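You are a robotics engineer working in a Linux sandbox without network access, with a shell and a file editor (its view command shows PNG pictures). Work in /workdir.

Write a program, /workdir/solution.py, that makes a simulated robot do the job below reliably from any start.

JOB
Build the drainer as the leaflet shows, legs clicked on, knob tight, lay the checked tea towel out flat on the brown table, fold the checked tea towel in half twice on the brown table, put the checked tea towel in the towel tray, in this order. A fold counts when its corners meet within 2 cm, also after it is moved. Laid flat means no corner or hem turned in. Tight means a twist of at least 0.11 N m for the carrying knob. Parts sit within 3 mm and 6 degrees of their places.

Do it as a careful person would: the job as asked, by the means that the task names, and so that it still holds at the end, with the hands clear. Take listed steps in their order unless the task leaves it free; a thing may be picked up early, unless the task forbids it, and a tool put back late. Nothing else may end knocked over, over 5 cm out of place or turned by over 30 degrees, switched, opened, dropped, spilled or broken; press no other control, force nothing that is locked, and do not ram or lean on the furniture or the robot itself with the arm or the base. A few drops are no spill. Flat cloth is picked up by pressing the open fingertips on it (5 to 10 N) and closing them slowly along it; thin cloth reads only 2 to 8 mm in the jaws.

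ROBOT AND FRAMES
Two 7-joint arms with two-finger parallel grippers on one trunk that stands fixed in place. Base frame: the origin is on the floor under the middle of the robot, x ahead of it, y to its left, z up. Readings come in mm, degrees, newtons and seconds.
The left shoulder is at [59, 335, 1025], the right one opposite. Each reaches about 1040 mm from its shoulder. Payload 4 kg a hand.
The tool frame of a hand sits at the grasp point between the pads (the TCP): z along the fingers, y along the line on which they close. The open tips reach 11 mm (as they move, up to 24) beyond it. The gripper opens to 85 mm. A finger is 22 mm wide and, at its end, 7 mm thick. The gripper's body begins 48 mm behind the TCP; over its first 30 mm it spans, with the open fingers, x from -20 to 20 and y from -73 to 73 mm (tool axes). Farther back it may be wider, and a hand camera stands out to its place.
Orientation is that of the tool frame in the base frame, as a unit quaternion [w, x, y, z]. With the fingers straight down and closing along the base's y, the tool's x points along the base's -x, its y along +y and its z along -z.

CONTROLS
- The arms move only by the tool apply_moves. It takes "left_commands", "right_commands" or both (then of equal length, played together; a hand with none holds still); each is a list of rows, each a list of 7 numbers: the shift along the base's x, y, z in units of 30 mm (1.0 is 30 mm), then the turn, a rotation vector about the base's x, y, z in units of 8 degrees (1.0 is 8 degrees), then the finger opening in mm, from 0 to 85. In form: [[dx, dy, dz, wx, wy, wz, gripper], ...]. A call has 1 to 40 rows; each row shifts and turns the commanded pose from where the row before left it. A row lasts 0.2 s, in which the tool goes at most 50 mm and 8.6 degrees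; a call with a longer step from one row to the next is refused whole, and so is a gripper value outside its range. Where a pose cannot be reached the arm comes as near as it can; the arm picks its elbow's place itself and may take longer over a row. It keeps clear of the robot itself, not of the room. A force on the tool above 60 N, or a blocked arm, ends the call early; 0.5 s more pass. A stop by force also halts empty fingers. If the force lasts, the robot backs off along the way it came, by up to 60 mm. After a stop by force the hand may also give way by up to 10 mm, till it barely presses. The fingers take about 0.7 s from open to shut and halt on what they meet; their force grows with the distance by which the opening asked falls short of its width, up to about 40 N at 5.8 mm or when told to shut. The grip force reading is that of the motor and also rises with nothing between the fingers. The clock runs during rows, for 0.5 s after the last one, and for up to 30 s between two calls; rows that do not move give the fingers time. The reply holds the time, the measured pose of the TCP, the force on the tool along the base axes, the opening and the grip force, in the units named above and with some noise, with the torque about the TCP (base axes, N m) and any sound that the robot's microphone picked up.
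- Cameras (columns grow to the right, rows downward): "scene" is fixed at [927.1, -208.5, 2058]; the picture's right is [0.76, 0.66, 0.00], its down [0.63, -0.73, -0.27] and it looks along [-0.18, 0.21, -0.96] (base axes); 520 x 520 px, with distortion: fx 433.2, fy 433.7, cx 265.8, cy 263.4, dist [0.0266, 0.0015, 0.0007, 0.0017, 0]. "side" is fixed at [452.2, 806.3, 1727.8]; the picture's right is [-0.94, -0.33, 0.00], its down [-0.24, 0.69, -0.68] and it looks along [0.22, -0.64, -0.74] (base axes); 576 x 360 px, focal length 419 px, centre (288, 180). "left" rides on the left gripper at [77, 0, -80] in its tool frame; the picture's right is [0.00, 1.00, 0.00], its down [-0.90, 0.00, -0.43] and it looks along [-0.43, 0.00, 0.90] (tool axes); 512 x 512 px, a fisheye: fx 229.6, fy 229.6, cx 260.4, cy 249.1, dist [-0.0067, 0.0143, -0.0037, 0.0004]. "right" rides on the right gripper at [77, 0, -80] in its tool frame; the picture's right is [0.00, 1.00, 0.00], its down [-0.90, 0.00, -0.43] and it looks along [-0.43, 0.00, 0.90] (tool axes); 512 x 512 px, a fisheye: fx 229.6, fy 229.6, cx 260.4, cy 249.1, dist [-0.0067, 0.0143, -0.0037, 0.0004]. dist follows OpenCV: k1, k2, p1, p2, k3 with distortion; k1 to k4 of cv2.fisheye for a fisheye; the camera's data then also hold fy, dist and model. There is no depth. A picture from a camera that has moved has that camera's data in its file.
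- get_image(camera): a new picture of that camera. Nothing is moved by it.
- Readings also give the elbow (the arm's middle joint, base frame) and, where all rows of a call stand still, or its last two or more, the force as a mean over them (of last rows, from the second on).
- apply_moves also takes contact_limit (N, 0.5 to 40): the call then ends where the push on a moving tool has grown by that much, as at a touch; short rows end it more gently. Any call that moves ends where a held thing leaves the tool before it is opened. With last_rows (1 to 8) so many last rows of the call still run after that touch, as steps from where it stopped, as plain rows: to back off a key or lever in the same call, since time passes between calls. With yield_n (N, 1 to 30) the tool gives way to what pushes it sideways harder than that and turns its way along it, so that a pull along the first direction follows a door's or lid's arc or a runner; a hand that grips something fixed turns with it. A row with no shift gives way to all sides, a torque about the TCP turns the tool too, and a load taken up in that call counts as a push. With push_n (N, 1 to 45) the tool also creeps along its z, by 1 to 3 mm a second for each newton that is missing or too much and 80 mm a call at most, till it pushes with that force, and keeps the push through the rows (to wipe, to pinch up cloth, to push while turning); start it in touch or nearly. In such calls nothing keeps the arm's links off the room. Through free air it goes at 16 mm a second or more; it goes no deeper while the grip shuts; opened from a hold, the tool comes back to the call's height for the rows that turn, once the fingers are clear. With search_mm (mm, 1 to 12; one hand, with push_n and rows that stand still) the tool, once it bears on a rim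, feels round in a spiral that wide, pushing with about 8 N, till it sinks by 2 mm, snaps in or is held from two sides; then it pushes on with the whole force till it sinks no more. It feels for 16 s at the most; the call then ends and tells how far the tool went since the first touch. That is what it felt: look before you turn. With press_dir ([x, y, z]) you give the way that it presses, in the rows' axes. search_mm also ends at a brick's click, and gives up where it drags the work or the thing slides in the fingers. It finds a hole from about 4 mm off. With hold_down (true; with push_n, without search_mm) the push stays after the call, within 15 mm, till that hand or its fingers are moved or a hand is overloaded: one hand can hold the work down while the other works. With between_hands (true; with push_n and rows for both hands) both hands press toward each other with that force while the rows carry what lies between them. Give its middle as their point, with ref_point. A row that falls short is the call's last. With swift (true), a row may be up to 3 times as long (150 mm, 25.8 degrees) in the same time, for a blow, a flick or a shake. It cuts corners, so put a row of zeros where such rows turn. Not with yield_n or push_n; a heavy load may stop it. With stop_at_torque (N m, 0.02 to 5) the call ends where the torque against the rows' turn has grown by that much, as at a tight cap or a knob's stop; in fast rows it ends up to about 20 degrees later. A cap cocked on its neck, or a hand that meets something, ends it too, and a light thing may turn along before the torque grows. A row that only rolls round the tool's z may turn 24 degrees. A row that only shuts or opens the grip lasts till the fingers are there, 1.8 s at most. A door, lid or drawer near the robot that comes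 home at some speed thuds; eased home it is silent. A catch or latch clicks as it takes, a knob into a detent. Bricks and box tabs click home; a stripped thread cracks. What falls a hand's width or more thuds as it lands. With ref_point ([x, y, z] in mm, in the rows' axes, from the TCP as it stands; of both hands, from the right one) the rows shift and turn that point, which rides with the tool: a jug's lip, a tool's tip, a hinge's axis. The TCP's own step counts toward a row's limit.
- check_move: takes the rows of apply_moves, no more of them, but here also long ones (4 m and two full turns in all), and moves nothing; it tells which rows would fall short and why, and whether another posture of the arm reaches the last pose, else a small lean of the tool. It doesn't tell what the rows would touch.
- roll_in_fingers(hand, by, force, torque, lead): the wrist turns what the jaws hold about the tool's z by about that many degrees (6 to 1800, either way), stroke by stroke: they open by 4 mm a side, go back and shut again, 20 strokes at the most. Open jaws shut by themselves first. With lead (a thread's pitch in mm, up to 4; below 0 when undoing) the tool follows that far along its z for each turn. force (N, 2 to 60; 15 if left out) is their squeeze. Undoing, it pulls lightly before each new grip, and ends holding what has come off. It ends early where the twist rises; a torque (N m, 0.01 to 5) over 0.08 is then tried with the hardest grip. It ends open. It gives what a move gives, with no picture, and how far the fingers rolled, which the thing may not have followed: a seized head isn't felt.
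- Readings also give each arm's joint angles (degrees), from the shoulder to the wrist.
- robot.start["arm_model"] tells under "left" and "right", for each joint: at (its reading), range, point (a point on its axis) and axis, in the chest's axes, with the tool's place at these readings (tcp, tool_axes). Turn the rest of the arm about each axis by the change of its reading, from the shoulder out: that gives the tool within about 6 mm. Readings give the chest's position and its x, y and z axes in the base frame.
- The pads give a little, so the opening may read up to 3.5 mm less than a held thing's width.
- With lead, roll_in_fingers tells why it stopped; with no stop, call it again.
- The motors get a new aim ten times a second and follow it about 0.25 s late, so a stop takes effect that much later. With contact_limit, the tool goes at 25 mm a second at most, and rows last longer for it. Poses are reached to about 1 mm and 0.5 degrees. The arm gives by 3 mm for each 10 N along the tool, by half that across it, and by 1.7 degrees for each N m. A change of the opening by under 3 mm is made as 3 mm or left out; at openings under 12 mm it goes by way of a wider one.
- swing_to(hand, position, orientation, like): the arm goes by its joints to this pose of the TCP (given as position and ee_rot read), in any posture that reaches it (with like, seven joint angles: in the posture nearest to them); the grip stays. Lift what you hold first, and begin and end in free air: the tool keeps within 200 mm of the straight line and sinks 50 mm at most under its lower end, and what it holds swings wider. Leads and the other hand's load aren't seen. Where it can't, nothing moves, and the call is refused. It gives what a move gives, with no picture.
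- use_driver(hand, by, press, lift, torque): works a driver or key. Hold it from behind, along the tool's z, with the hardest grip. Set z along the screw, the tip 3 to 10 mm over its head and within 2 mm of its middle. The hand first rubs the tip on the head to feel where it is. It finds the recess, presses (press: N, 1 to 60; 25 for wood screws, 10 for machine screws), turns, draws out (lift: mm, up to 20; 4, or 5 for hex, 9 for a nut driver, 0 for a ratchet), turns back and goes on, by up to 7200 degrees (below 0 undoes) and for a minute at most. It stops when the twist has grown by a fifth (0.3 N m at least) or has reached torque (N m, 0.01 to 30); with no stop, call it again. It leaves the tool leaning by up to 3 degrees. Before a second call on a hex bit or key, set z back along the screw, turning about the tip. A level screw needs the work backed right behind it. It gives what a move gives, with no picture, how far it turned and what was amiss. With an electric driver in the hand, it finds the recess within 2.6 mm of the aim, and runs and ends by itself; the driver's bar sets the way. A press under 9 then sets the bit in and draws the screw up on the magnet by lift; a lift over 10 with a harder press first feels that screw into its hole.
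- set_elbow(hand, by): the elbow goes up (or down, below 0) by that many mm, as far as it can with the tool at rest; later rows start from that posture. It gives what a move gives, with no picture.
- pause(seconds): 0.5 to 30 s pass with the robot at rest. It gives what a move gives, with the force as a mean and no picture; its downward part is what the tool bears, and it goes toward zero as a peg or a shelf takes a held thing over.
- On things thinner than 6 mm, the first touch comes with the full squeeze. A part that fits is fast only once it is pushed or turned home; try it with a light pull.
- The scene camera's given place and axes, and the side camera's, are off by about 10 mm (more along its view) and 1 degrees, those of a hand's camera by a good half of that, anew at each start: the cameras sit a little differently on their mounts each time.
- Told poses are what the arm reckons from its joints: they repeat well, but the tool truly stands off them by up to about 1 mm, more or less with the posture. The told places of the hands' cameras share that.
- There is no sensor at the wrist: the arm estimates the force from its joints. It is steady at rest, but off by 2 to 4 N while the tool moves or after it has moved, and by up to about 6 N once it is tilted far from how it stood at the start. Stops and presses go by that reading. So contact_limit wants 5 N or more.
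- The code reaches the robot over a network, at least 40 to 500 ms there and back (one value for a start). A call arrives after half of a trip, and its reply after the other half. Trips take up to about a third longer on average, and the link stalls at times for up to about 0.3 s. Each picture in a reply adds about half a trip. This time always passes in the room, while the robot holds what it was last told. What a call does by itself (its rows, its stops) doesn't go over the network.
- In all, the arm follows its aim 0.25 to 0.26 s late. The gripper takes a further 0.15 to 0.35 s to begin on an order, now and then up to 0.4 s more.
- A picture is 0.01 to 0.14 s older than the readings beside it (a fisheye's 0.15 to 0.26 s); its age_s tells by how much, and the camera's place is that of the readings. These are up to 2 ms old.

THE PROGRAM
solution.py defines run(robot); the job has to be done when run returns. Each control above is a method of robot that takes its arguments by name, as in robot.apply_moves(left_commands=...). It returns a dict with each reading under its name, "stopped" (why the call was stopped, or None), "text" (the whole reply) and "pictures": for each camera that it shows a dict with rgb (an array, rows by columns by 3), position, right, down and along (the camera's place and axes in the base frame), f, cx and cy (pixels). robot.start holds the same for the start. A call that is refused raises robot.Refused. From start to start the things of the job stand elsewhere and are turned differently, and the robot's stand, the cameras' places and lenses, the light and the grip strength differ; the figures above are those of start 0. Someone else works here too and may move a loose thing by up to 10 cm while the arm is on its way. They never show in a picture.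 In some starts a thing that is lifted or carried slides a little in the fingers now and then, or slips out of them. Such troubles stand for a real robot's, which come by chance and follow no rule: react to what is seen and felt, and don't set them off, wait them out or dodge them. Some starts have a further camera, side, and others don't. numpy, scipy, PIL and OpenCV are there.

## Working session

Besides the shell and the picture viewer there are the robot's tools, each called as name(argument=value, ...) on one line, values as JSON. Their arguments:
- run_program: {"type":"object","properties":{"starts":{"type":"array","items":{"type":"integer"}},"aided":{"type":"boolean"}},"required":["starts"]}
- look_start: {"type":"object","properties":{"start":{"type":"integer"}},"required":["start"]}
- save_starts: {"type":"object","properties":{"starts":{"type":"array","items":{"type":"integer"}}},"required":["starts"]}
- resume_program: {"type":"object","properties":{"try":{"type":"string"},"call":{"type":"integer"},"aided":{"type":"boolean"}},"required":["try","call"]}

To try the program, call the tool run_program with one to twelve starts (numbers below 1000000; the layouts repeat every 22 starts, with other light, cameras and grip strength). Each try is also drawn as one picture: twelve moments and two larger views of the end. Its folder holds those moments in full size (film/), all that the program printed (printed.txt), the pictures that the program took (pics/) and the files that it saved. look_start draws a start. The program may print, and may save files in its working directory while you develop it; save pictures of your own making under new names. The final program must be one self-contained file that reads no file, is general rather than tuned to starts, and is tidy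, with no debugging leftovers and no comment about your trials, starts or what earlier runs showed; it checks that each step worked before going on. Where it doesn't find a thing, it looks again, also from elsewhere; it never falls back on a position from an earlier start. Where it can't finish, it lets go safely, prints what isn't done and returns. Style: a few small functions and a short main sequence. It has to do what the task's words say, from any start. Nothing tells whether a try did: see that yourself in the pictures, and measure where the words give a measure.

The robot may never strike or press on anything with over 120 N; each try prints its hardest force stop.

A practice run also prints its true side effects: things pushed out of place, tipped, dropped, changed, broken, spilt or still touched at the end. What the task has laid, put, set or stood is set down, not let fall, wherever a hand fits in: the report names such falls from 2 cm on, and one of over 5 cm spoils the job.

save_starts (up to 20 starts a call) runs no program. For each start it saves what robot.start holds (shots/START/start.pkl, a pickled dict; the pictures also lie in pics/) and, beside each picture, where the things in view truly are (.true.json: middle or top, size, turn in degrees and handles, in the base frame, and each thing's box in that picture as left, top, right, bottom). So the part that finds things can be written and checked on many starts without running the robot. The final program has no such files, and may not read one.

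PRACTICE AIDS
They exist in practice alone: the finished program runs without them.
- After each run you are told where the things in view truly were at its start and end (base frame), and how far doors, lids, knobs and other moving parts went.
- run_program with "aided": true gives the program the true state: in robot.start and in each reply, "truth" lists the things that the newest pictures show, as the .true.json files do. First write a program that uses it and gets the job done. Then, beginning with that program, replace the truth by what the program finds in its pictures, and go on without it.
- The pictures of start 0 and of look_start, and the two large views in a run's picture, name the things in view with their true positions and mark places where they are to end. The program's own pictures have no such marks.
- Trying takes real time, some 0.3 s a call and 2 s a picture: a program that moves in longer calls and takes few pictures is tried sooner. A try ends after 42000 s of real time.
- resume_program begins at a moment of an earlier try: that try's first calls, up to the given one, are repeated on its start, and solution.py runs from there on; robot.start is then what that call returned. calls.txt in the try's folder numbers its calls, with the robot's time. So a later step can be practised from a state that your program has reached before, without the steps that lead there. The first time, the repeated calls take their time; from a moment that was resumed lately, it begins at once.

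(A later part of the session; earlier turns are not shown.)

run_program(starts=[244,223,246,226,250,230,254,233,257,237,260,239], aided=true)

```text
start 244: the program ran to its end; ended at 750 s after 407 calls; force stops 0; side effects: cd leg on the floor; cd leg on the floor; cd cup on the floor; cd leg on the floor; cd cup on the floor; cd leg on the floor; picture: runs/033_start244/film.png
truly, at the start (base frame, mm): drainer base middle [617.0, 394.0, 754.0], turned -93.0 degrees; hole plate middle [809.0, 345.0, 755.0], turned -97.0 degrees; cutlery cup middle [647.0, 204.0, 789.0], turned -64.0 degrees; cutlery cup middle [723.0, 116.0, 789.0], turned -85.0 degrees; cutlery cup middle [641.0, 85.0, 789.0], turned -87.0 degrees; cutlery cup middle [682.0, -132.0, 789.0], turned -86.0 degrees; marker ring middle [535.0, 45.0, 744.0], turned -74.0 degrees; drainer leg middle [534.0, 238.0, 773.0], turned -78.0 degrees; drainer leg middle [579.0, 164.0, 773.0], turned -55.0 degrees; drainer leg middle [536.0, 123.0, 773.0], turned -66.0 degrees; drainer leg middle [609.0, -37.0, 773.0], turned -59.0 degrees; carrying knob middle [651.0, 14.0, 773.0], turned -84.0 degrees; checked tea towel middle [820.0, -42.0, 759.0], its own corners [[788.0, -34.0, 741.0], [814.0, -189.0, 741.0], [760.0, 1.0, 767.0], [782.0, 147.0, 746.0]], 17% lying open; brown table top [810.0, -10.0, 740.0], turned -90.0 degrees; towel tray top [695.0, -420.0, 744.0], turned -90.0 degrees
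truly, at the end (base frame, mm): drainer base middle [617.0, 394.0, 754.0], turned -93.0 degrees; hole plate middle [807.0, 357.0, 755.0], turned -92.0 degrees; cutlery cup middle [191.0, -79.0, 72.0], turned -55.0 degrees; cutlery cup middle [1033.0, 355.0, 26.0], turned -159.0 degrees; cutlery cup middle [-672.0, 353.0, 26.0], turned 178.0 degrees; cutlery cup middle [335.0, -528.0, 49.0], turned -81.0 degrees; marker ring middle [366.0, -152.0, 4.0], turned -120.0 degrees; drainer leg middle [622.0, 401.0, 8.0], turned 121.0 degrees; drainer leg middle [385.0, -7.0, 8.0], turned -14.0 degrees; drainer leg middle [320.0, 316.0, 8.0], turned -128.0 degrees; drainer leg middle [720.0, 157.0, 8.0], turned 47.0 degrees; carrying knob middle [302.0, -7.0, 13.0], turned -102.0 degrees; checked tea towel middle [574.0, -5.0, 717.0], its own corners [[740.0, 249.0, 741.0], [724.0, -256.0, 756.0], [493.0, -241.0, 601.0], [474.0, 244.0, 617.0]], 68% lying open; brown table top [810.0, -10.0, 740.0], turned -90.0 degrees; towel tray top [695.0, -420.0, 744.0], turned -90.0 degrees; towel tray middle [695.0, -420.0, 755.0], turned -90.0 degrees
ERROR TimeoutError('cap')
t 749.5

start 223: the program ran to its end; ended at 744 s after 316 calls; force stops 0; side effects: cd leg on the floor; cd cup on the floor; cd leg on the floor; cd cup on the floor; cd leg on the floor; cd cup on the floor; picture: runs/033_start223/film.png
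truly, at the start (base frame, mm): drainer base middle [618.0, 369.0, 754.0], turned -92.0 degrees; hole plate middle [809.0, 372.0, 755.0], turned -88.0 degrees; cutlery cup middle [679.0, 214.0, 789.0], turned -74.0 degrees; cutlery cup middle [707.0, 41.0, 789.0], turned -75.0 degrees; cutlery cup middle [699.0, -43.0, 789.0], turned -92.0 degrees; cutlery cup middle [705.0, -135.0, 789.0], turned -71.0 degrees; marker ring middle [557.0, -126.0, 744.0], turned -111.0 degrees; drainer leg middle [543.0, 226.0, 773.0], turned -117.0 degrees; drainer leg middle [592.0, 142.0, 773.0], turned -73.0 degrees; drainer leg middle [561.0, 179.0, 773.0], turned -89.0 degrees; drainer leg middle [678.0, 121.0, 773.0], turned -54.0 degrees; carrying knob middle [559.0, 5.0, 773.0], turned -57.0 degrees; checked tea towel middle [820.0, -42.0, 759.0], its own corners [[788.0, -34.0, 741.0], [814.0, -189.0, 741.0], [760.0, 1.0, 767.0], [782.0, 147.0, 746.0]], 17% lying open; brown table top [810.0, -10.0, 740.0], turned -90.0 degrees; towel tray top [695.0, -420.0, 744.0], turned -90.0 degrees; towel tray middle [695.0, -420.0, 755.0], turned -90.0 degrees
truly, at the end (base frame, mm): drainer base middle [618.0, 369.0, 754.0], turned -92.0 degrees; hole plate middle [809.0, 372.0, 755.0], turned -88.0 degrees; cutlery cup middle [545.0, 493.0, 26.0], turned -22.0 degrees; cutlery cup middle [358.0, -780.0, 26.0], turned -5.0 degrees; cutlery cup middle [226.0, 403.0, 26.0], turned -57.0 degrees; cutlery cup middle [668.0, -197.0, 26.0], turned -89.0 degrees; marker ring middle [351.0, -84.0, 4.0], turned -91.0 degrees; drainer leg middle [530.0, 612.0, 8.0], turned -9.0 degrees; drainer leg middle [406.0, -79.0, 8.0], turned -177.0 degrees; drainer leg middle [394.0, 13.0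, 8.0], turned -10.0 degrees; drainer leg middle [454.0, -61.0, 8.0], turned -176.0 degrees; carrying knob middle [432.0, -369.0, 13.0], turned -4.0 degrees; checked tea towel middle [710.0, -9.0, 742.0], its own corners [[890.0, 221.0, 741.0], [870.0, -224.0, 744.0], [535.0, -271.0, 741.0], [521.0, 241.0, 741.0]], 97% lying open; brown table top [810.0, -10.0, 740.0], turned -90.0 degrees; towel tray top [695.0, -420.0, 744.0], turned -90.0 degrees; leaflet middle [1012.0, 372.0, 873.0], turned -91.0 degrees
ERROR TimeoutError('cap')
t 743.9

start 246: the program ran to its end; ended at 530 s after 289 calls; force stops 0; side effects: cd leg on the floor; cd leg on the floor; cd cup on the floor; cd leg on the floor; cd leg on the floor; cd cup on the floor; picture: runs/033_start246/film.png
truly, at the start (base frame, mm): drainer base middle [598.0, 336.0, 754.0], turned -90.0 degrees; hole plate middle [797.0, 402.0, 755.0], turned -88.0 degrees; cutlery cup middle [763.0, 250.0, 789.0], turned -99.0 degrees; cutlery cup middle [677.0, 112.0, 789.0], turned -67.0 degrees; cutlery cup middle [673.0, 24.0, 789.0], turned -90.0 degrees; cutlery cup middle [709.0, -93.0, 789.0], turned -66.0 degrees; marker ring middle [581.0, -117.0, 744.0], turned -93.0 degrees; drainer leg middle [555.0, 217.0, 773.0], turned -117.0 degrees; drainer leg middle [653.0, 184.0, 773.0], turned -104.0 degrees; drainer leg middle [583.0, 142.0, 773.0], turned -100.0 degrees; drainer leg middle [571.0, -7.0, 773.0], turned -70.0 degrees; carrying knob middle [596.0, 56.0, 773.0], turned -94.0 degrees; checked tea towel middle [820.0, -42.0, 759.0], its own corners [[788.0, -34.0, 741.0], [814.0, -189.0, 741.0], [760.0, 1.0, 767.0], [782.0, 147.0, 746.0]], 17% lying open; brown table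 top [810.0, -10.0, 740.0], turned -90.0 degrees; towel tray top [695.0, -420.0, 744.0], turned -90.0 degrees; towel tray middle [695.0, -420.0, 755.0], turned -90.0 degrees
truly, at the end (base frame, mm): drainer base middle [598.0, 336.0, 754.0], turned -90.0 degrees; hole plate middle [797.0, 402.0, 755.0], turned -88.0 degrees; cutlery cup middle [208.0, 38.0, 71.0], turned 152.0 degrees; cutlery cup middle [427.0, 113.0, 49.0], turned -75.0 degrees; cutlery cup middle [1095.0, -49.0, 766.0], turned -3.0 degrees; cutlery cup middle [319.0, -420.0, 26.0], turned -52.0 degrees; marker ring middle [411.0, 14.0, 4.0], turned 120.0 degrees; drainer leg middle [443.0, 183.0, 8.0], turned -176.0 degrees; drainer leg middle [470.0, 250.0, 8.0], turned 10.0 degrees; drainer leg middle [290.0, 176.0, 8.0], turned 8.0 degrees; drainer leg middle [463.0, -111.0, 8.0], turned -90.0 degrees; carrying knob middle [421.0, 119.0, 37.0], turned -111.0 degrees; checked tea towel middle [533.0, -45.0, 13.0], its own corners [[541.0, 182.0, 9.0], [435.0, -200.0, 1.0], [632.0, -262.0, 10.0], [458.0, 187.0, 18.0]], 27% lying open; brown table top [810.0, -10.0, 740.0], turned -90.0 degrees; towel tray top [695.0, -420.0, 744.0], turned -90.0 degrees; towel tray middle [695.0, -420.0, 755.0], turned -90.0 degrees
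UNFINISHED the towel is not to be found
t 529.4

start 226: the program ran to its end; ended at 164 s after 100 calls; force stops 0; side effects: cd leg on the floor; cd cup on the floor; cd leg on the floor; cd cup on the floor; cd leg on the floor; cd cup on the floor; picture: runs/033_start226/film.png
truly, at the start (base frame, mm): drainer base middle [621.0, 420.0, 754.0], turned -91.0 degrees; hole plate middle [811.0, 383.0, 755.0], turned -96.0 degrees; cutlery cup middle [623.0, 234.0, 789.0], turned -100.0 degrees; cutlery cup middle [720.0, 96.0, 789.0], turned -86.0 degrees; cutlery cup middle [659.0, 21.0, 789.0], turned -87.0 degrees; cutlery cup middle [656.0, -65.0, 789.0], turned -70.0 degrees; marker ring middle [648.0, -171.0, 744.0], turned -124.0 degrees; drainer leg middle [552.0, 275.0, 773.0], turned -107.0 degrees; drainer leg middle [624.0, 291.0, 773.0], turned -117.0 degrees; drainer leg middle [557.0, 232.0, 773.0], turned -80.0 degrees; drainer leg middle [616.0, 141.0, 773.0], turned -104.0 degrees; carrying knob middle [623.0, 81.0, 773.0], turned -96.0 degrees; checked tea towel middle [820.0, -42.0, 759.0], its own corners [[788.0, -34.0, 741.0], [814.0, -189.0, 741.0], [760.0, 1.0, 767.0], [782.0, 147.0, 746.0]], 17% lying open; brown table top [810.0, -10.0, 740.0], turned -90.0 degrees; towel tray top [695.0, -420.0, 744.0], turned -90.0 degrees
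truly, at the end (base frame, mm): 
ERROR KeyError('E')
t 163.7

start 250: the program ran to its end; ended at 308 s after 148 calls; force stops 0; side effects: cd leg on the floor; cd cup on the floor; cd leg on the floor; cd cup on the floor; cd leg on the floor; cd cup on the floor; picture: runs/033_start250/film.png
truly, at the start (base frame, mm): drainer base middle [610.0, 360.0, 754.0], turned -93.0 degrees; hole plate middle [810.0, 319.0, 755.0], turned -82.0 degrees; cutlery cup middle [724.0, 118.0, 789.0], turned -62.0 degrees; cutlery cup middle [631.0, 127.0, 789.0], turned -85.0 degrees; cutlery cup middle [685.0, 30.0, 789.0], turned -119.0 degrees; cutlery cup middle [674.0, -100.0, 789.0], turned -75.0 degrees; marker ring middle [561.0, 87.0, 744.0], turned -68.0 degrees; drainer leg middle [664.0, 200.0, 773.0], turned -87.0 degrees; drainer leg middle [562.0, 227.0, 773.0], turned -102.0 degrees; drainer leg middle [556.0, 186.0, 773.0], turned -104.0 degrees; drainer leg middle [634.0, -36.0, 773.0], turned -60.0 degrees; carrying knob middle [599.0, 25.0, 773.0], turned -60.0 degrees; checked tea towel middle [820.0, -42.0, 759.0], its own corners [[788.0, -34.0, 741.0], [814.0, -189.0, 741.0], [760.0, 1.0, 767.0], [782.0, 147.0, 746.0]], 17% lying open; brown table top [810.0, -10.0, 740.0], turned -90.0 degrees; towel tray top [695.0, -420.0, 744.0], turned -90.0 degrees
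truly, at the end (base frame, mm): drainer base middle [610.0, 360.0, 754.0], turned -93.0 degrees; hole plate middle [810.0, 319.0, 755.0], turned -82.0 degrees; cutlery cup middle [305.0, 294.0, 26.0], turned -145.0 degrees; cutlery cup middle [118.0, 577.0, 26.0], turned -145.0 degrees; cutlery cup middle [128.0, -285.0, 26.0], turned 143.0 degrees; cutlery cup middle [227.0, 180.0, 26.0], turned -145.0 degrees; marker ring middle [420.0, 135.0, 4.0], turned -52.0 degrees; drainer leg middle [395.0, 197.0, 8.0], turned -84.0 degrees; drainer leg middle [428.0, 259.0, 8.0], turned 13.0 degrees; drainer leg middle [457.0, -52.0, 8.0], turned 13.0 degrees; drainer leg middle [554.0, 136.0, 8.0], turned -27.0 degrees; carrying knob middle [231.0, -562.0, 33.0], turned -8.0 degrees; checked tea towel middle [443.0, 25.0, 16.0], its own corners [[420.0, 256.0, 1.0], [437.0, -175.0, 1.0], [457.0, -233.0, 1.0], [478.0, 262.0, 1.0]], 23% lying open; brown table top [810.0, -10.0, 740.0], turned -90.0 degrees; towel tray top [695.0, -420.0, 744.0], turned -90.0 degrees; towel tray middle [695.0, -420.0, 755.0], turned -90.0 degrees
UNFINISHED the towel is not to be found
t 307.4

start 230: the program ran to its end; ended at 737 s after 385 calls; force stops 0; side effects: cd leg on the floor; cd cup on the floor; cd leg on the floor; cd cup on the floor; cd leg on the floor; cd cup on the floor; picture: runs/033_start230/film.png
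truly, at the start (base frame, mm): drainer base middle [613.0, 371.0, 754.0], turned -85.0 degrees; hole plate middle [823.0, 326.0, 755.0], turned -82.0 degrees; cutlery cup middle [636.0, 225.0, 789.0], turned -68.0 degrees; cutlery cup middle [722.0, 146.0, 789.0], turned -64.0 degrees; cutlery cup middle [703.0, -31.0, 789.0], turned -88.0 degrees; cutlery cup middle [693.0, 50.0, 789.0], turned -116.0 degrees; marker ring middle [602.0, -139.0, 744.0], turned -71.0 degrees; drainer leg middle [535.0, 222.0, 773.0], turned -96.0 degrees; drainer leg middle [659.0, 122.0, 773.0], turned -119.0 degrees; drainer leg middle [572.0, 253.0, 773.0], turned -85.0 degrees; drainer leg middle [580.0, 90.0, 773.0], turned -78.0 degrees; carrying knob middle [613.0, -30.0, 773.0], turned -82.0 degrees; checked tea towel middle [820.0, -42.0, 759.0], its own corners [[788.0, -34.0, 741.0], [814.0, -189.0, 741.0], [760.0, 1.0, 767.0], [782.0, 147.0, 746.0]], 17% lying open; towel tray top [695.0, -420.0, 744.0], turned -90.0 degrees
truly, at the end (base frame, mm): drainer base middle [613.0, 371.0, 754.0], turned -85.0 degrees; hole plate middle [823.0, 326.0, 755.0], turned -82.0 degrees; cutlery cup middle [1145.0, -1104.0, 25.0], turned 115.0 degrees; cutlery cup middle [1174.0, -409.0, 26.0], turned 0.0 degrees; cutlery cup middle [58.0, -326.0, 26.0], turned -72.0 degrees; cutlery cup middle [773.0, 374.0, 26.0], turned 24.0 degrees; marker ring middle [421.0, -10.0, 17.0], turned 142.0 degrees; drainer leg middle [391.0, 40.0, 8.0], turned 13.0 degrees; drainer leg middle [781.0, -47.0, 8.0], turned -18.0 degrees; drainer leg middle [431.0, 256.0, 33.0], turned -59.0 degrees; drainer leg middle [430.0, 111.0, 33.0], turned -91.0 degrees; carrying knob middle [430.0, -108.0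, 33.0], turned -54.0 degrees; checked tea towel middle [601.0, 2.0, 978.0], its own corners [[686.0, 171.0, 1118.0], [652.0, -168.0, 1135.0], [594.0, -236.0, 826.0], [592.0, 191.0, 808.0]], 25% lying open; brown table top [810.0, -10.0, 740.0], turned -90.0 degrees; towel tray top [695.0, -420.0, 744.0], turned -90.0 degrees
ERROR TimeoutError('cap')
t 737.3

start 254: the program ran to its end; ended at 546 s after 287 calls; force stops 0; side effects: cd leg on the floor; cd cup on the floor; cd leg on the floor; cd cup on the floor; cd leg on the floor; cd cup on the floor; picture: runs/033_start254/film.png
truly, at the start (base frame, mm): drainer base middle [621.0, 352.0, 754.0], turned -89.0 degrees; hole plate middle [807.0, 352.0, 755.0], turned -84.0 degrees; cutlery cup middle [720.0, 103.0, 789.0], turned -55.0 degrees; cutlery cup middle [658.0, 212.0, 789.0], turned -84.0 degrees; cutlery cup middle [717.0, -66.0, 789.0], turned -104.0 degrees; cutlery cup middle [625.0, 50.0, 789.0], turned -80.0 degrees; marker ring middle [630.0, -129.0, 744.0], turned -56.0 degrees; drainer leg middle [592.0, 149.0, 773.0], turned -93.0 degrees; drainer leg middle [532.0, 180.0, 773.0], turned -97.0 degrees; drainer leg middle [685.0, 6.0, 773.0], turned -93.0 degrees; drainer leg middle [570.0, 63.0, 773.0], turned -104.0 degrees; carrying knob middle [552.0, 20.0, 773.0], turned -97.0 degrees; checked tea towel middle [820.0, -42.0, 759.0], its own corners [[788.0, -34.0, 741.0], [814.0, -189.0, 741.0], [760.0, 1.0, 767.0], [782.0, 147.0, 746.0]], 17% lying open; brown table top [810.0, -10.0, 740.0], turned -90.0 degrees; towel tray top [695.0, -420.0, 744.0], turned -90.0 degrees; towel tray middle [695.0, -420.0, 755.0], turned -90.0 degrees
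truly, at the end (base frame, mm): drainer base middle [621.0, 352.0, 754.0], turned -89.0 degrees; hole plate middle [807.0, 352.0, 755.0], turned -84.0 degrees; cutlery cup middle [559.0, 306.0, 26.0], turned -33.0 degrees; cutlery cup middle [269.0, 111.0, 46.0], turned -53.0 degrees; cutlery cup middle [798.0, -1995.0, 26.0], turned -75.0 degrees; cutlery cup middle [1170.0, -344.0, 26.0], turned 174.0 degrees; marker ring middle [510.0, -234.0, 4.0], turned -29.0 degrees; drainer leg middle [232.0, 193.0, 8.0], turned -141.0 degrees; drainer leg middle [489.0, 399.0, 8.0], turned 173.0 degrees; drainer leg middle [428.0, -74.0, 8.0], turned 29.0 degrees; drainer leg middle [408.0, 134.0, 8.0], turned 20.0 degrees; carrying knob middle [430.0, 25.0, 13.0], turned 14.0 degrees; checked tea towel middle [479.0, -1.0, 15.0], its own corners [[453.0, 160.0, 6.0], [527.0, -254.0, 14.0], [461.0, -212.0, 4.0], [482.0, 268.0, 1.0]], 24% lying open; brown table top [810.0, -10.0, 740.0], turned -90.0 degrees; towel tray top [695.0, -420.0, 744.0], turned -90.0 degrees; towel tray middle [695.0, -420.0, 755.0], turned -90.0 degrees
UNFINISHED the towel is not to be found
t 545.5

start 233: the program ran to its end; ended at 731 s after 409 calls; force stops 0; side effects: cd leg on the floor; cd cup on the floor; cd leg on the floor; cd cup on the floor; cd leg on the floor; cd leg on the floor; picture: runs/033_start233/film.png
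truly, at the start (base frame, mm): drainer base middle [627.0, 373.0, 754.0], turned -88.0 degrees; hole plate middle [812.0, 411.0, 755.0], turned -88.0 degrees; cutlery cup middle [665.0, 212.0, 789.0], turned -103.0 degrees; cutlery cup middle [706.0, 61.0, 789.0], turned -90.0 degrees; cutlery cup middle [641.0, 129.0, 789.0], turned -89.0 degrees; cutlery cup middle [641.0, -75.0, 789.0], turned -112.0 degrees; marker ring middle [627.0, -177.0, 744.0], turned -88.0 degrees; drainer leg middle [589.0, 203.0, 773.0], turned -67.0 degrees; drainer leg middle [535.0, 244.0, 773.0], turned -79.0 degrees; drainer leg middle [602.0, 256.0, 773.0], turned -75.0 degrees; drainer leg middle [681.0, -2.0, 773.0], turned -75.0 degrees; carrying knob middle [561.0, 27.0, 773.0], turned -101.0 degrees; checked tea towel middle [820.0, -42.0, 759.0], its own corners [[788.0, -34.0, 741.0], [814.0, -189.0, 741.0], [760.0, 1.0, 767.0], [782.0, 147.0, 746.0]], 17% lying open; brown table top [810.0, -10.0, 740.0], turned -90.0 degrees; towel tray top [695.0, -420.0, 744.0], turned -90.0 degrees; towel tray middle [695.0, -420.0, 755.0], turned -90.0 degrees
truly, at the end (base frame, mm): drainer base middle [627.0, 373.0, 754.0], turned -88.0 degrees; hole plate middle [812.0, 411.0, 755.0], turned -88.0 degrees; cutlery cup middle [75.0, 607.0, 26.0], turned 110.0 degrees; cutlery cup middle [449.0, 606.0, 26.0], turned 112.0 degrees; cutlery cup middle [65.0, 227.0, 71.0], turned 132.0 degrees; cutlery cup middle [537.0, -18.0, 26.0], turned -49.0 degrees; marker ring middle [410.0, -277.0, 4.0], turned -59.0 degrees; drainer leg middle [555.0, 287.0, 8.0], turned -77.0 degrees; drainer leg middle [258.0, 26.0, 8.0], turned -164.0 degrees; drainer leg middle [-398.0, 307.0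, 8.0], turned -6.0 degrees; drainer leg middle [773.0, -97.0, 8.0], turned 11.0 degrees; carrying knob middle [479.0, -423.0, 13.0], turned -48.0 degrees; checked tea towel middle [702.0, 7.0, 741.0], its own corners [[518.0, 261.0, 741.0], [518.0, -250.0, 741.0], [891.0, -246.0, 741.0], [866.0, 237.0, 741.0]], 98% lying open; brown table top [810.0, -10.0, 740.0], turned -90.0 degrees; towel tray top [695.0, -420.0, 744.0], turned -90.0 degrees; leaflet middle [1025.0, 374.0, 873.0], turned -91.0 degrees
ERROR TimeoutError('cap')
t 730.7

start 257: the program ran to its end; ended at 719 s after 365 calls; force stops 0; side effects: cd leg on the floor; cd cup on the floor; cd leg on the floor; cd leg on the floor; cd cup on the floor; cd leg on the floor; picture: runs/033_start257/film.png
truly, at the start (base frame, mm): drainer base middle [622.0, 400.0, 754.0], turned -83.0 degrees; hole plate middle [812.0, 355.0, 755.0], turned -89.0 degrees; cutlery cup middle [753.0, 220.0, 789.0], turned -86.0 degrees; cutlery cup middle [673.0, 115.0, 789.0], turned -123.0 degrees; cutlery cup middle [675.0, 31.0, 789.0], turned -109.0 degrees; cutlery cup middle [716.0, -141.0, 789.0], turned -71.0 degrees; marker ring middle [565.0, -116.0, 744.0], turned -69.0 degrees; drainer leg middle [662.0, 246.0, 773.0], turned -60.0 degrees; drainer leg middle [607.0, 260.0, 773.0], turned -106.0 degrees; drainer leg middle [605.0, 80.0, 773.0], turned -72.0 degrees; drainer leg middle [615.0, -20.0, 773.0], turned -66.0 degrees; carrying knob middle [634.0, -72.0, 773.0], turned -110.0 degrees; checked tea towel middle [820.0, -42.0, 759.0], its own corners [[788.0, -34.0, 741.0], [814.0, -189.0, 741.0], [760.0, 1.0, 767.0], [782.0, 147.0, 746.0]], 17% lying open; brown table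 top [810.0, -10.0, 740.0], turned -90.0 degrees; towel tray top [695.0, -420.0, 744.0], turned -90.0 degrees; towel tray middle [695.0, -420.0, 755.0], turned -90.0 degrees
truly, at the end (base frame, mm): drainer base middle [622.0, 400.0, 754.0], turned -83.0 degrees; hole plate middle [813.0, 361.0, 755.0], turned -90.0 degrees; cutlery cup middle [383.0, -303.0, 26.0], turned -7.0 degrees; cutlery cup middle [162.0, 95.0, 95.0], turned -154.0 degrees; cutlery cup middle [736.0, -460.0, 26.0], turned -139.0 degrees; cutlery cup middle [182.0, 231.0, 26.0], turned 178.0 degrees; marker ring middle [468.0, -83.0, 4.0], turned -96.0 degrees; drainer leg middle [409.0, 210.0, 8.0], turned -131.0 degrees; drainer leg middle [449.0, 84.0, 8.0], turned 148.0 degrees; drainer leg middle [401.0, -74.0, 8.0], turned 48.0 degrees; drainer leg middle [432.0, -38.0, 8.0], turned -1.0 degrees; carrying knob middle [310.0, 41.0, 13.0], turned 161.0 degrees; checked tea towel middle [550.0, -42.0, 16.0], its own corners [[521.0, 164.0, 1.0], [571.0, -248.0, 1.0], [510.0, -160.0, 1.0], [593.0, 188.0, 25.0]], 20% lying open; brown table top [810.0, -10.0, 740.0], turned -90.0 degrees; towel tray top [695.0, -420.0, 744.0], turned -90.0 degrees; towel tray middle [695.0, -420.0, 755.0], turned -90.0 degrees
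UNFINISHED the towel is not to be found
t 718.0

start 237: the program ran to its end; ended at 747 s after 361 calls; force stops 0; side effects: cd leg on the floor; cd cup on the floor; cd leg on the floor; cd cup on the floor; cd leg on the floor; cd cup on the floor; picture: runs/033_start237/film.png
truly, at the start (base frame, mm): drainer base middle [616.0, 348.0, 754.0], turned -99.0 degrees; hole plate middle [813.0, 370.0, 755.0], turned -88.0 degrees; cutlery cup middle [681.0, 200.0, 789.0], turned -96.0 degrees; cutlery cup middle [615.0, 127.0, 789.0], turned -84.0 degrees; cutlery cup middle [682.0, 32.0, 789.0], turned -79.0 degrees; cutlery cup middle [714.0, -74.0, 789.0], turned -123.0 degrees; marker ring middle [563.0, 63.0, 744.0], turned -90.0 degrees; drainer leg middle [597.0, 193.0, 773.0], turned -89.0 degrees; drainer leg middle [560.0, 169.0, 773.0], turned -78.0 degrees; drainer leg middle [546.0, 133.0, 773.0], turned -98.0 degrees; drainer leg middle [682.0, 94.0, 773.0], turned -118.0 degrees; carrying knob middle [566.0, 7.0, 773.0], turned -108.0 degrees; checked tea towel middle [820.0, -42.0, 759.0], its own corners [[788.0, -34.0, 741.0], [814.0, -189.0, 741.0], [760.0, 1.0, 767.0], [782.0, 147.0, 746.0]], 17% lying open; brown table top [810.0, -10.0, 740.0], turned -90.0 degrees; towel tray top [695.0, -420.0, 744.0], turned -90.0 degrees; towel tray middle [695.0, -420.0, 755.0], turned -90.0 degrees
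truly, at the end (base frame, mm): drainer base middle [616.0, 348.0, 754.0], turned -99.0 degrees; hole plate middle [813.0, 370.0, 755.0], turned -88.0 degrees; cutlery cup middle [467.0, 537.0, 26.0], turned 173.0 degrees; cutlery cup middle [386.0, 431.0, 26.0], turned -98.0 degrees; cutlery cup middle [127.0, -344.0, 26.0], turned -34.0 degrees; cutlery cup middle [467.0, -509.0, 26.0], turned 177.0 degrees; marker ring middle [370.0, 310.0, 4.0], turned -144.0 degrees; drainer leg middle [458.0, 75.0, 8.0], turned 170.0 degrees; drainer leg middle [457.0, 162.0, 8.0], turned -118.0 degrees; drainer leg middle [368.0, 114.0, 8.0], turned 176.0 degrees; drainer leg middle [308.0, -160.0, 8.0], turned 157.0 degrees; carrying knob middle [342.0, 90.0, 13.0], turned -25.0 degrees; checked tea towel middle [708.0, -22.0, 741.0], its own corners [[894.0, 210.0, 741.0], [893.0, -257.0, 741.0], [519.0, -275.0, 741.0], [531.0, 225.0, 741.0]], 97% lying open; brown table top [810.0, -10.0, 740.0], turned -90.0 degrees; towel tray top [695.0, -420.0, 744.0], turned -90.0 degrees; leaflet middle [1019.0, 349.0, 873.0], turned -87.0 degrees
ERROR TimeoutError('cap')
t 747.1

start 260: the program ran to its end; ended at 460 s after 254 calls; force stops 0; side effects: cd leg on the floor; cd cup on the floor; cd leg on the floor; cd cup on the floor; cd leg on the floor; cd cup on the floor; picture: runs/033_start260/film.png
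truly, at the start (base frame, mm): drainer base middle [614.0, 362.0, 754.0], turned -96.0 degrees; hole plate middle [810.0, 387.0, 755.0], turned -88.0 degrees; cutlery cup middle [711.0, 114.0, 789.0], turned -94.0 degrees; cutlery cup middle [609.0, 108.0, 789.0], turned -87.0 degrees; cutlery cup middle [622.0, 37.0, 789.0], turned -87.0 degrees; cutlery cup middle [714.0, -56.0, 789.0], turned -65.0 degrees; marker ring middle [623.0, -82.0, 744.0], turned -111.0 degrees; drainer leg middle [615.0, 206.0, 773.0], turned -115.0 degrees; drainer leg middle [533.0, 189.0, 773.0], turned -129.0 degrees; drainer leg middle [613.0, 167.0, 773.0], turned -99.0 degrees; drainer leg middle [684.0, 54.0, 773.0], turned -73.0 degrees; carrying knob middle [553.0, 23.0, 773.0], turned -90.0 degrees; checked tea towel middle [820.0, -42.0, 759.0], its own corners [[788.0, -34.0, 741.0], [814.0, -189.0, 741.0], [760.0, 1.0, 767.0], [782.0, 147.0, 746.0]], 17% lying open; brown table top [810.0, -10.0, 740.0], turned -90.0 degrees; towel tray top [695.0, -420.0, 744.0], turned -90.0 degrees; towel tray middle [695.0, -420.0, 755.0], turned -90.0 degrees
truly, at the end (base frame, mm): drainer base middle [614.0, 362.0, 754.0], turned -96.0 degrees; hole plate middle [810.0, 387.0, 755.0], turned -88.0 degrees; cutlery cup middle [343.0, -64.0, 26.0], turned -27.0 degrees; cutlery cup middle [510.0, 104.0, 26.0], turned -85.0 degrees; cutlery cup middle [147.0, 283.0, 26.0], turned -125.0 degrees; cutlery cup middle [674.0, -319.0, 26.0], turned -134.0 degrees; marker ring middle [434.0, -125.0, 4.0], turned -90.0 degrees; drainer leg middle [356.0, 137.0, 8.0], turned 132.0 degrees; drainer leg middle [409.0, 501.0, 8.0], turned 11.0 degrees; drainer leg middle [431.0, 177.0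, 8.0], turned -36.0 degrees; drainer leg middle [243.0, 99.0, 8.0], turned -62.0 degrees; carrying knob middle [212.0, -258.0, 13.0], turned 135.0 degrees; checked tea towel middle [496.0, 20.0, 21.0], its own corners [[493.0, 266.0, 2.0], [546.0, -151.0, 8.0], [549.0, -246.0, 1.0], [530.0, 149.0, 1.0]], 26% lying open; brown table top [810.0, -10.0, 740.0], turned -90.0 degrees; towel tray top [695.0, -420.0, 744.0], turned -90.0 degrees; towel tray middle [695.0, -420.0, 755.0], turned -90.0 degrees
UNFINISHED the towel is not to be found
t 459.5

start 239: the program ran to its end; ended at 358 s after 219 calls; force stops 0; side effects: cd leg on the floor; cd cup on the floor; cd leg on the floor; cd cup on the floor; cd leg on the floor; cd cup on the floor; picture: runs/033_start239/film.png
truly, at the start (base frame, mm): drainer base middle [614.0, 406.0, 754.0], turned -84.0 degrees; hole plate middle [817.0, 376.0, 755.0], turned -84.0 degrees; cutlery cup middle [711.0, 206.0, 789.0], turned -69.0 degrees; cutlery cup middle [636.0, 123.0, 789.0], turned -75.0 degrees; cutlery cup middle [713.0, 98.0, 789.0], turned -90.0 degrees; cutlery cup middle [653.0, -121.0, 789.0], turned -111.0 degrees; marker ring middle [596.0, -49.0, 744.0], turned -72.0 degrees; drainer leg middle [593.0, 234.0, 773.0], turned -121.0 degrees; drainer leg middle [530.0, 199.0, 773.0], turned -105.0 degrees; drainer leg middle [565.0, 168.0, 773.0], turned -104.0 degrees; drainer leg middle [681.0, -3.0, 773.0], turned -67.0 degrees; carrying knob middle [599.0, 10.0, 773.0], turned -84.0 degrees; checked tea towel middle [820.0, -42.0, 759.0], its own corners [[788.0, -34.0, 741.0], [814.0, -189.0, 741.0], [760.0, 1.0, 767.0], [782.0, 147.0, 746.0]], 17% lying open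; brown table top [810.0, -10.0, 740.0], turned -90.0 degrees; towel tray top [695.0, -420.0, 744.0], turned -90.0 degrees; towel tray middle [695.0, -420.0, 755.0], turned -90.0 degrees
truly, at the end (base frame, mm): drainer base middle [614.0, 406.0, 754.0], turned -84.0 degrees; hole plate middle [817.0, 376.0, 755.0], turned -84.0 degrees; cutlery cup middle [1118.0, -4359.0, 26.0], turned -70.0 degrees; cutlery cup middle [545.0, 106.0, 26.0], turned -90.0 degrees; cutlery cup middle [434.0, 325.0, 26.0], turned 179.0 degrees; cutlery cup middle [263.0, 62.0, 26.0], turned -178.0 degrees; marker ring middle [1126.0, 634.0, 16.0], turned -141.0 degrees; drainer leg middle [429.0, 230.0, 33.0], turned -153.0 degrees; drainer leg middle [405.0, 6.0, 8.0], turned 167.0 degrees; drainer leg middle [417.0, 165.0, 8.0], turned -15.0 degrees; drainer leg middle [480.0, -159.0, 8.0], turned -168.0 degrees; carrying knob middle [387.0, -113.0, 13.0], turned -90.0 degrees; checked tea towel middle [536.0, -24.0, 22.0], its own corners [[548.0, 216.0, 1.0], [576.0, -234.0, 34.0], [556.0, -277.0, 9.0], [472.0, 161.0, 1.0]], 21% lying open; brown table top [810.0, -10.0, 740.0], turned -90.0 degrees; towel tray top [695.0, -420.0, 744.0], turned -90.0 degrees; towel tray middle [695.0, -420.0, 755.0], turned -90.0 degrees
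UNFINISHED the towel is not to be found
t 357.9
```

```bash
cd /workdir; ls; ls src dev; wc -l src/*.py; ls runs | grep 033
```

```text
__pycache__
cl.sh
dev
dl.sh
lg.sh
mk.sh
pics
rl.sh
runs
scratch
shots
solution.py
src
src_022
src_024
src_025
src_026
src_028
src_029
src_030
src_031
start0
t.py
tmp_m.py
v
dev:
base0.py
cam.py
clear.py
cloth0.py
ctrace.py
dbg.py
dtrace.py
exp1.py
exp10.py
exp11.py
exp12.py
exp13.py
exp14.py
exp15.py
exp16.py
exp17.py
exp2.py
exp3.py
exp4.py
exp5.py
exp6.py
exp7.py
exp8.py
exp9.py
fake.py
kin.py
mont.py
trace.py

src:
a_head.py
b_motion.py
c_camera.py
d_sight.py
e_parts.py
f_cloth.py
z_main.py
   34 src/a_head.py
  165 src/b_motion.py
   53 src/c_camera.py
  243 src/d_sight.py
  614 src/e_parts.py
  565 src/f_cloth.py
   29 src/z_main.py
 1703 total
033_start223
033_start226
033_start230
033_start233
033_start237
033_start239
033_start244
033_start246
033_start250
033_start254
033_start257
033_start260
```

```bash
cd /workdir; for s in 244 223 246 226 250 230 254 233 257 237 260 239; do echo "== $s"; grep -E "STEP|DEFECTS" runs/033_start$s/log.txt | cut -c1-150; done
```

```text
== 244
STEP forced-right
DEFECTS (0.82,-1.36,32.47,25.55) 450.02 398.01
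STEP iron-near
DEFECTS (1.41,-2.12,36.06,26.87) 449.16 396.02
STEP F0
DEFECTS (-0.68,-125.30,-57.62,31.91) 393.19 330.15
STEP far
DEFECTS (4.24,2.12,41.01,16.97) 453.06 409.14
STEP iron-near
DEFECTS (0.72,-0.65,8.19,45.63) 398.56 464.22
STEP F2
DEFECTS (-0.65,-112.61,-68.93,34.17) 442.16 476.62
STEP far
DEFECTS (1.54,-0.67,33.33,49.89) 381.16 399.40
STEP A
DEFECTS (2.20,-2.11,24.99,29.66) 412.39 405.12
STEP far
DEFECTS (0.00,-1.41,24.75,36.06) 456.10 402.07
STEP iron-near
DEFECTS (1.44,-2.08,31.37,36.38) 448.65 399.05
STEP F1
DEFECTS (0.73,-120.25,-68.37,19.04) 412.26 342.15
STEP far
DEFECTS (0.16,-0.61,-1.37,1.49) 485.41 505.32
STEP F0
DEFECTS (-0.68,-100.25,-87.78,4.25) 505.48 485.27
STEP forced-left
    log('STEP', tag); lay_by_hem(arms, layout, cover, wrap(heading_of(cover), 90), side); string_out(arms, layout); STATE.pop('variant', None); STATE.
== 223
STEP forced-right
DEFECTS (-2.08,-1.41,-2.68,51.66) 456.01 513.82
STEP F2
DEFECTS (-0.70,-173.00,-172.99,31.35) 389.41 402.88
STEP far
DEFECTS (-1.40,-2.07,47.04,17.92) 454.03 377.30
STEP A
DEFECTS (-0.69,-2.83,54.48,-13.15) 479.19 376.45
STEP far
DEFECTS (-0.67,-1.41,37.73,2.96) 477.67 412.41
STEP iron-near
DEFECTS (-1.41,-1.41,11.19,34.51) 416.01 458.15
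STEP F1
DEFECTS (0.02,-117.68,-114.14,22.12) 481.75 493.13
STEP far
DEFECTS (-2.11,0.00,-2.81,20.52) 484.93 515.02
STEP F0
    log('STEP', tag); lay_by_hem(arms, layout, cover, wrap(heading_of(cover), 90), side); string_out(arms, layout); STATE.pop('variant', None); STATE.
== 246
STEP forced-right
DEFECTS (-2.09,-1.36,-1.24,88.35) 398.54 452.28
STEP A
DEFECTS (-1.41,-1.30,36.66,24.60) 427.14 359.22
STEP far
DEFECTS (-1.70,-2.03,51.24,1.41) 461.26 353.41
STEP F1
DEFECTS (-2.01,-116.65,-82.95,7.82) 486.17 459.35
STEP forced-left
DEFECTS (26.82,-0.54,30.22,21.31) 457.95 399.73
STEP iron-near
DEFECTS (28.69,-1.25,32.21,19.42) 460.04 395.92
STEP F0
== 226
== 250
STEP forced-left
DEFECTS (32.96,-2.09,-0.70,-2.83) 465.25 514.04
STEP F0
== 230
STEP far
DEFECTS (-0.68,-2.05,67.84,82.41) 360.98 297.22
STEP F2
DEFECTS (-2.06,-135.00,-73.09,27.45) 407.33 379.00
STEP far
DEFECTS (0.00,-2.12,-1.41,91.92) 324.20 491.20
STEP A
DEFECTS (13.44,-2.12,-2.83,67.18) 331.36 494.17
STEP far
DEFECTS (13.37,-2.83,-2.06,53.57) 346.06 509.04
STEP F1
DEFECTS (-1.41,-148.26,-113.75,-2.82) 510.90 459.87
STEP forced-left
DEFECTS (47.06,5.97,-0.69,-3.48) 407.28 506.38
STEP F0
DEFECTS (-3.54,-123.04,-118.09,-1.41) 511.09 482.38
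STEP forced-right
DEFECTS (25.75,-1.35,-2.11,-1.38) 472.44 513.00
STEP F2
DEFECTS (-1.37,-110.68,-121.20,-2.06) 510.71 477.87
STEP forced-left
    log('STEP', tag); lay_by_hem(arms, layout, cover, wrap(heading_of(cover), 90), side); string_out(arms, layout); STATE.pop('variant', None); STATE.
== 254
STEP forced-left
DEFECTS (0.07,-4.86,-2.13,-2.78) 491.05 507.01
STEP F1
DEFECTS (-0.65,-111.16,-109.68,-1.41) 511.32 488.43
STEP forced-right
DEFECTS (0.00,-4.24,-2.82,26.98) 484.33 512.32
STEP F0
DEFECTS (-1.36,-97.88,-100.10,1.41) 514.11 494.01
STEP forced-left
DEFECTS (33.22,-2.82,-1.41,-2.82) 457.28 513.00
STEP F2
== 233
STEP far
DEFECTS (16.28,16.36,-2.75,-4.09) 466.34 447.43
STEP iron-near
DEFECTS (21.11,12.10,4.98,-2.82) 436.24 460.58
STEP F1
DEFECTS (13.63,-137.00,-127.55,-2.80) 406.33 433.14
STEP far
DEFECTS (13.82,-0.61,-3.32,-2.70) 413.13 447.40
STEP F0
DEFECTS (0.17,-93.28,-128.43,-3.40) 500.27 367.88
STEP forced-left
DEFECTS (57.16,17.86,-2.77,-3.45) 419.31 353.57
STEP F2
DEFECTS (12.70,-163.20,-137.92,-2.76) 449.34 492.08
STEP far
DEFECTS (32.95,-0.65,-3.48,-2.13) 460.78 511.22
STEP A
DEFECTS (6.67,0.04,-3.44,-3.52) 474.21 512.17
STEP far
DEFECTS (11.99,0.74,-2.83,-2.11) 483.65 511.00
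STEP F1
    log('STEP', tag); lay_by_hem(arms, layout, cover, wrap(heading_of(cover), 90), side); string_out(arms, layout); STATE.pop('variant', None); STATE.
== 257
STEP forced-right
DEFECTS (4.24,-2.10,11.59,57.12) 353.44 435.02
STEP iron-near
DEFECTS (-0.70,-1.38,10.03,53.61) 359.52 449.01
STEP F0
DEFECTS (-3.50,-118.29,44.18,-0.69) 500.00 380.39
STEP forced-left
DEFECTS (8.44,-1.40,-1.37,-4.21) 503.13 510.02
STEP F2
DEFECTS (-0.70,-110.37,-107.34,-2.81) 514.09 486.10
STEP forced-right
DEFECTS (-1.41,4.27,43.43,23.60) 475.77 386.53
STEP iron-near
DEFECTS (-0.69,-0.65,43.87,24.07) 471.54 392.05
STEP A
DEFECTS (-0.08,-1.24,20.62,19.70) 452.00 449.16
STEP far
DEFECTS (-0.70,-0.69,19.23,14.21) 499.22 450.04
STEP iron-near
DEFECTS (-0.68,-4.22,20.36,7.75) 487.43 441.00
STEP F1
== 237
STEP forced-right
DEFECTS (-1.33,0.77,28.47,18.31) 490.85 424.17
STEP iron-near
DEFECTS (-1.41,-2.12,26.87,14.14) 486.78 424.04
STEP F2
DEFECTS (-0.62,-108.75,-80.04,27.75) 422.14 412.34
STEP far
DEFECTS (-1.41,-1.41,-2.12,-6.36) 503.20 511.00
STEP F1
DEFECTS (-0.70,-110.44,-88.83,-2.82) 514.05 482.88
STEP forced-left
DEFECTS (84.69,2.19,-0.66,-4.15) 338.28 412.10
STEP F0
DEFECTS (68.94,-100.62,-108.95,-0.68) 342.81 451.69
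STEP far
DEFECTS (69.03,-1.22,-1.27,0.05) 406.48 463.13
STEP F2
DEFECTS (-2.05,-99.97,-103.89,-3.53) 409.21 399.08
STEP far
DEFECTS (-1.41,1.41,-2.83,-4.95) 512.01 500.20
STEP F1
    log('STEP', tag); lay_by_hem(arms, layout, cover, wrap(heading_of(cover), 90), side); string_out(arms, layout); STATE.pop('variant', None); STATE.
== 260
STEP forced-right
DEFECTS (-1.39,-1.35,-2.09,47.40) 415.65 504.03
STEP A
DEFECTS (-2.02,-0.45,-0.45,-0.79) 412.85 479.52
STEP far
DEFECTS (-1.39,-0.70,-2.82,-2.81) 500.06 494.09
STEP F1
DEFECTS (-0.69,-119.25,-129.02,-2.10) 511.00 489.64
STEP forced-left
DEFECTS (45.28,-0.68,-2.81,-4.23) 454.81 513.04
STEP F0
== 239
STEP forced-right
DEFECTS (-2.78,-2.05,25.94,22.82) 480.28 425.10
STEP iron-near
DEFECTS (-2.15,-3.45,26.01,22.12) 466.55 426.00
STEP F1
DEFECTS (-2.09,-152.53,-160.38,28.06) 421.10 428.82
STEP far
DEFECTS (-3.55,-2.06,0.00,17.51) 476.16 506.83
STEP F0
```

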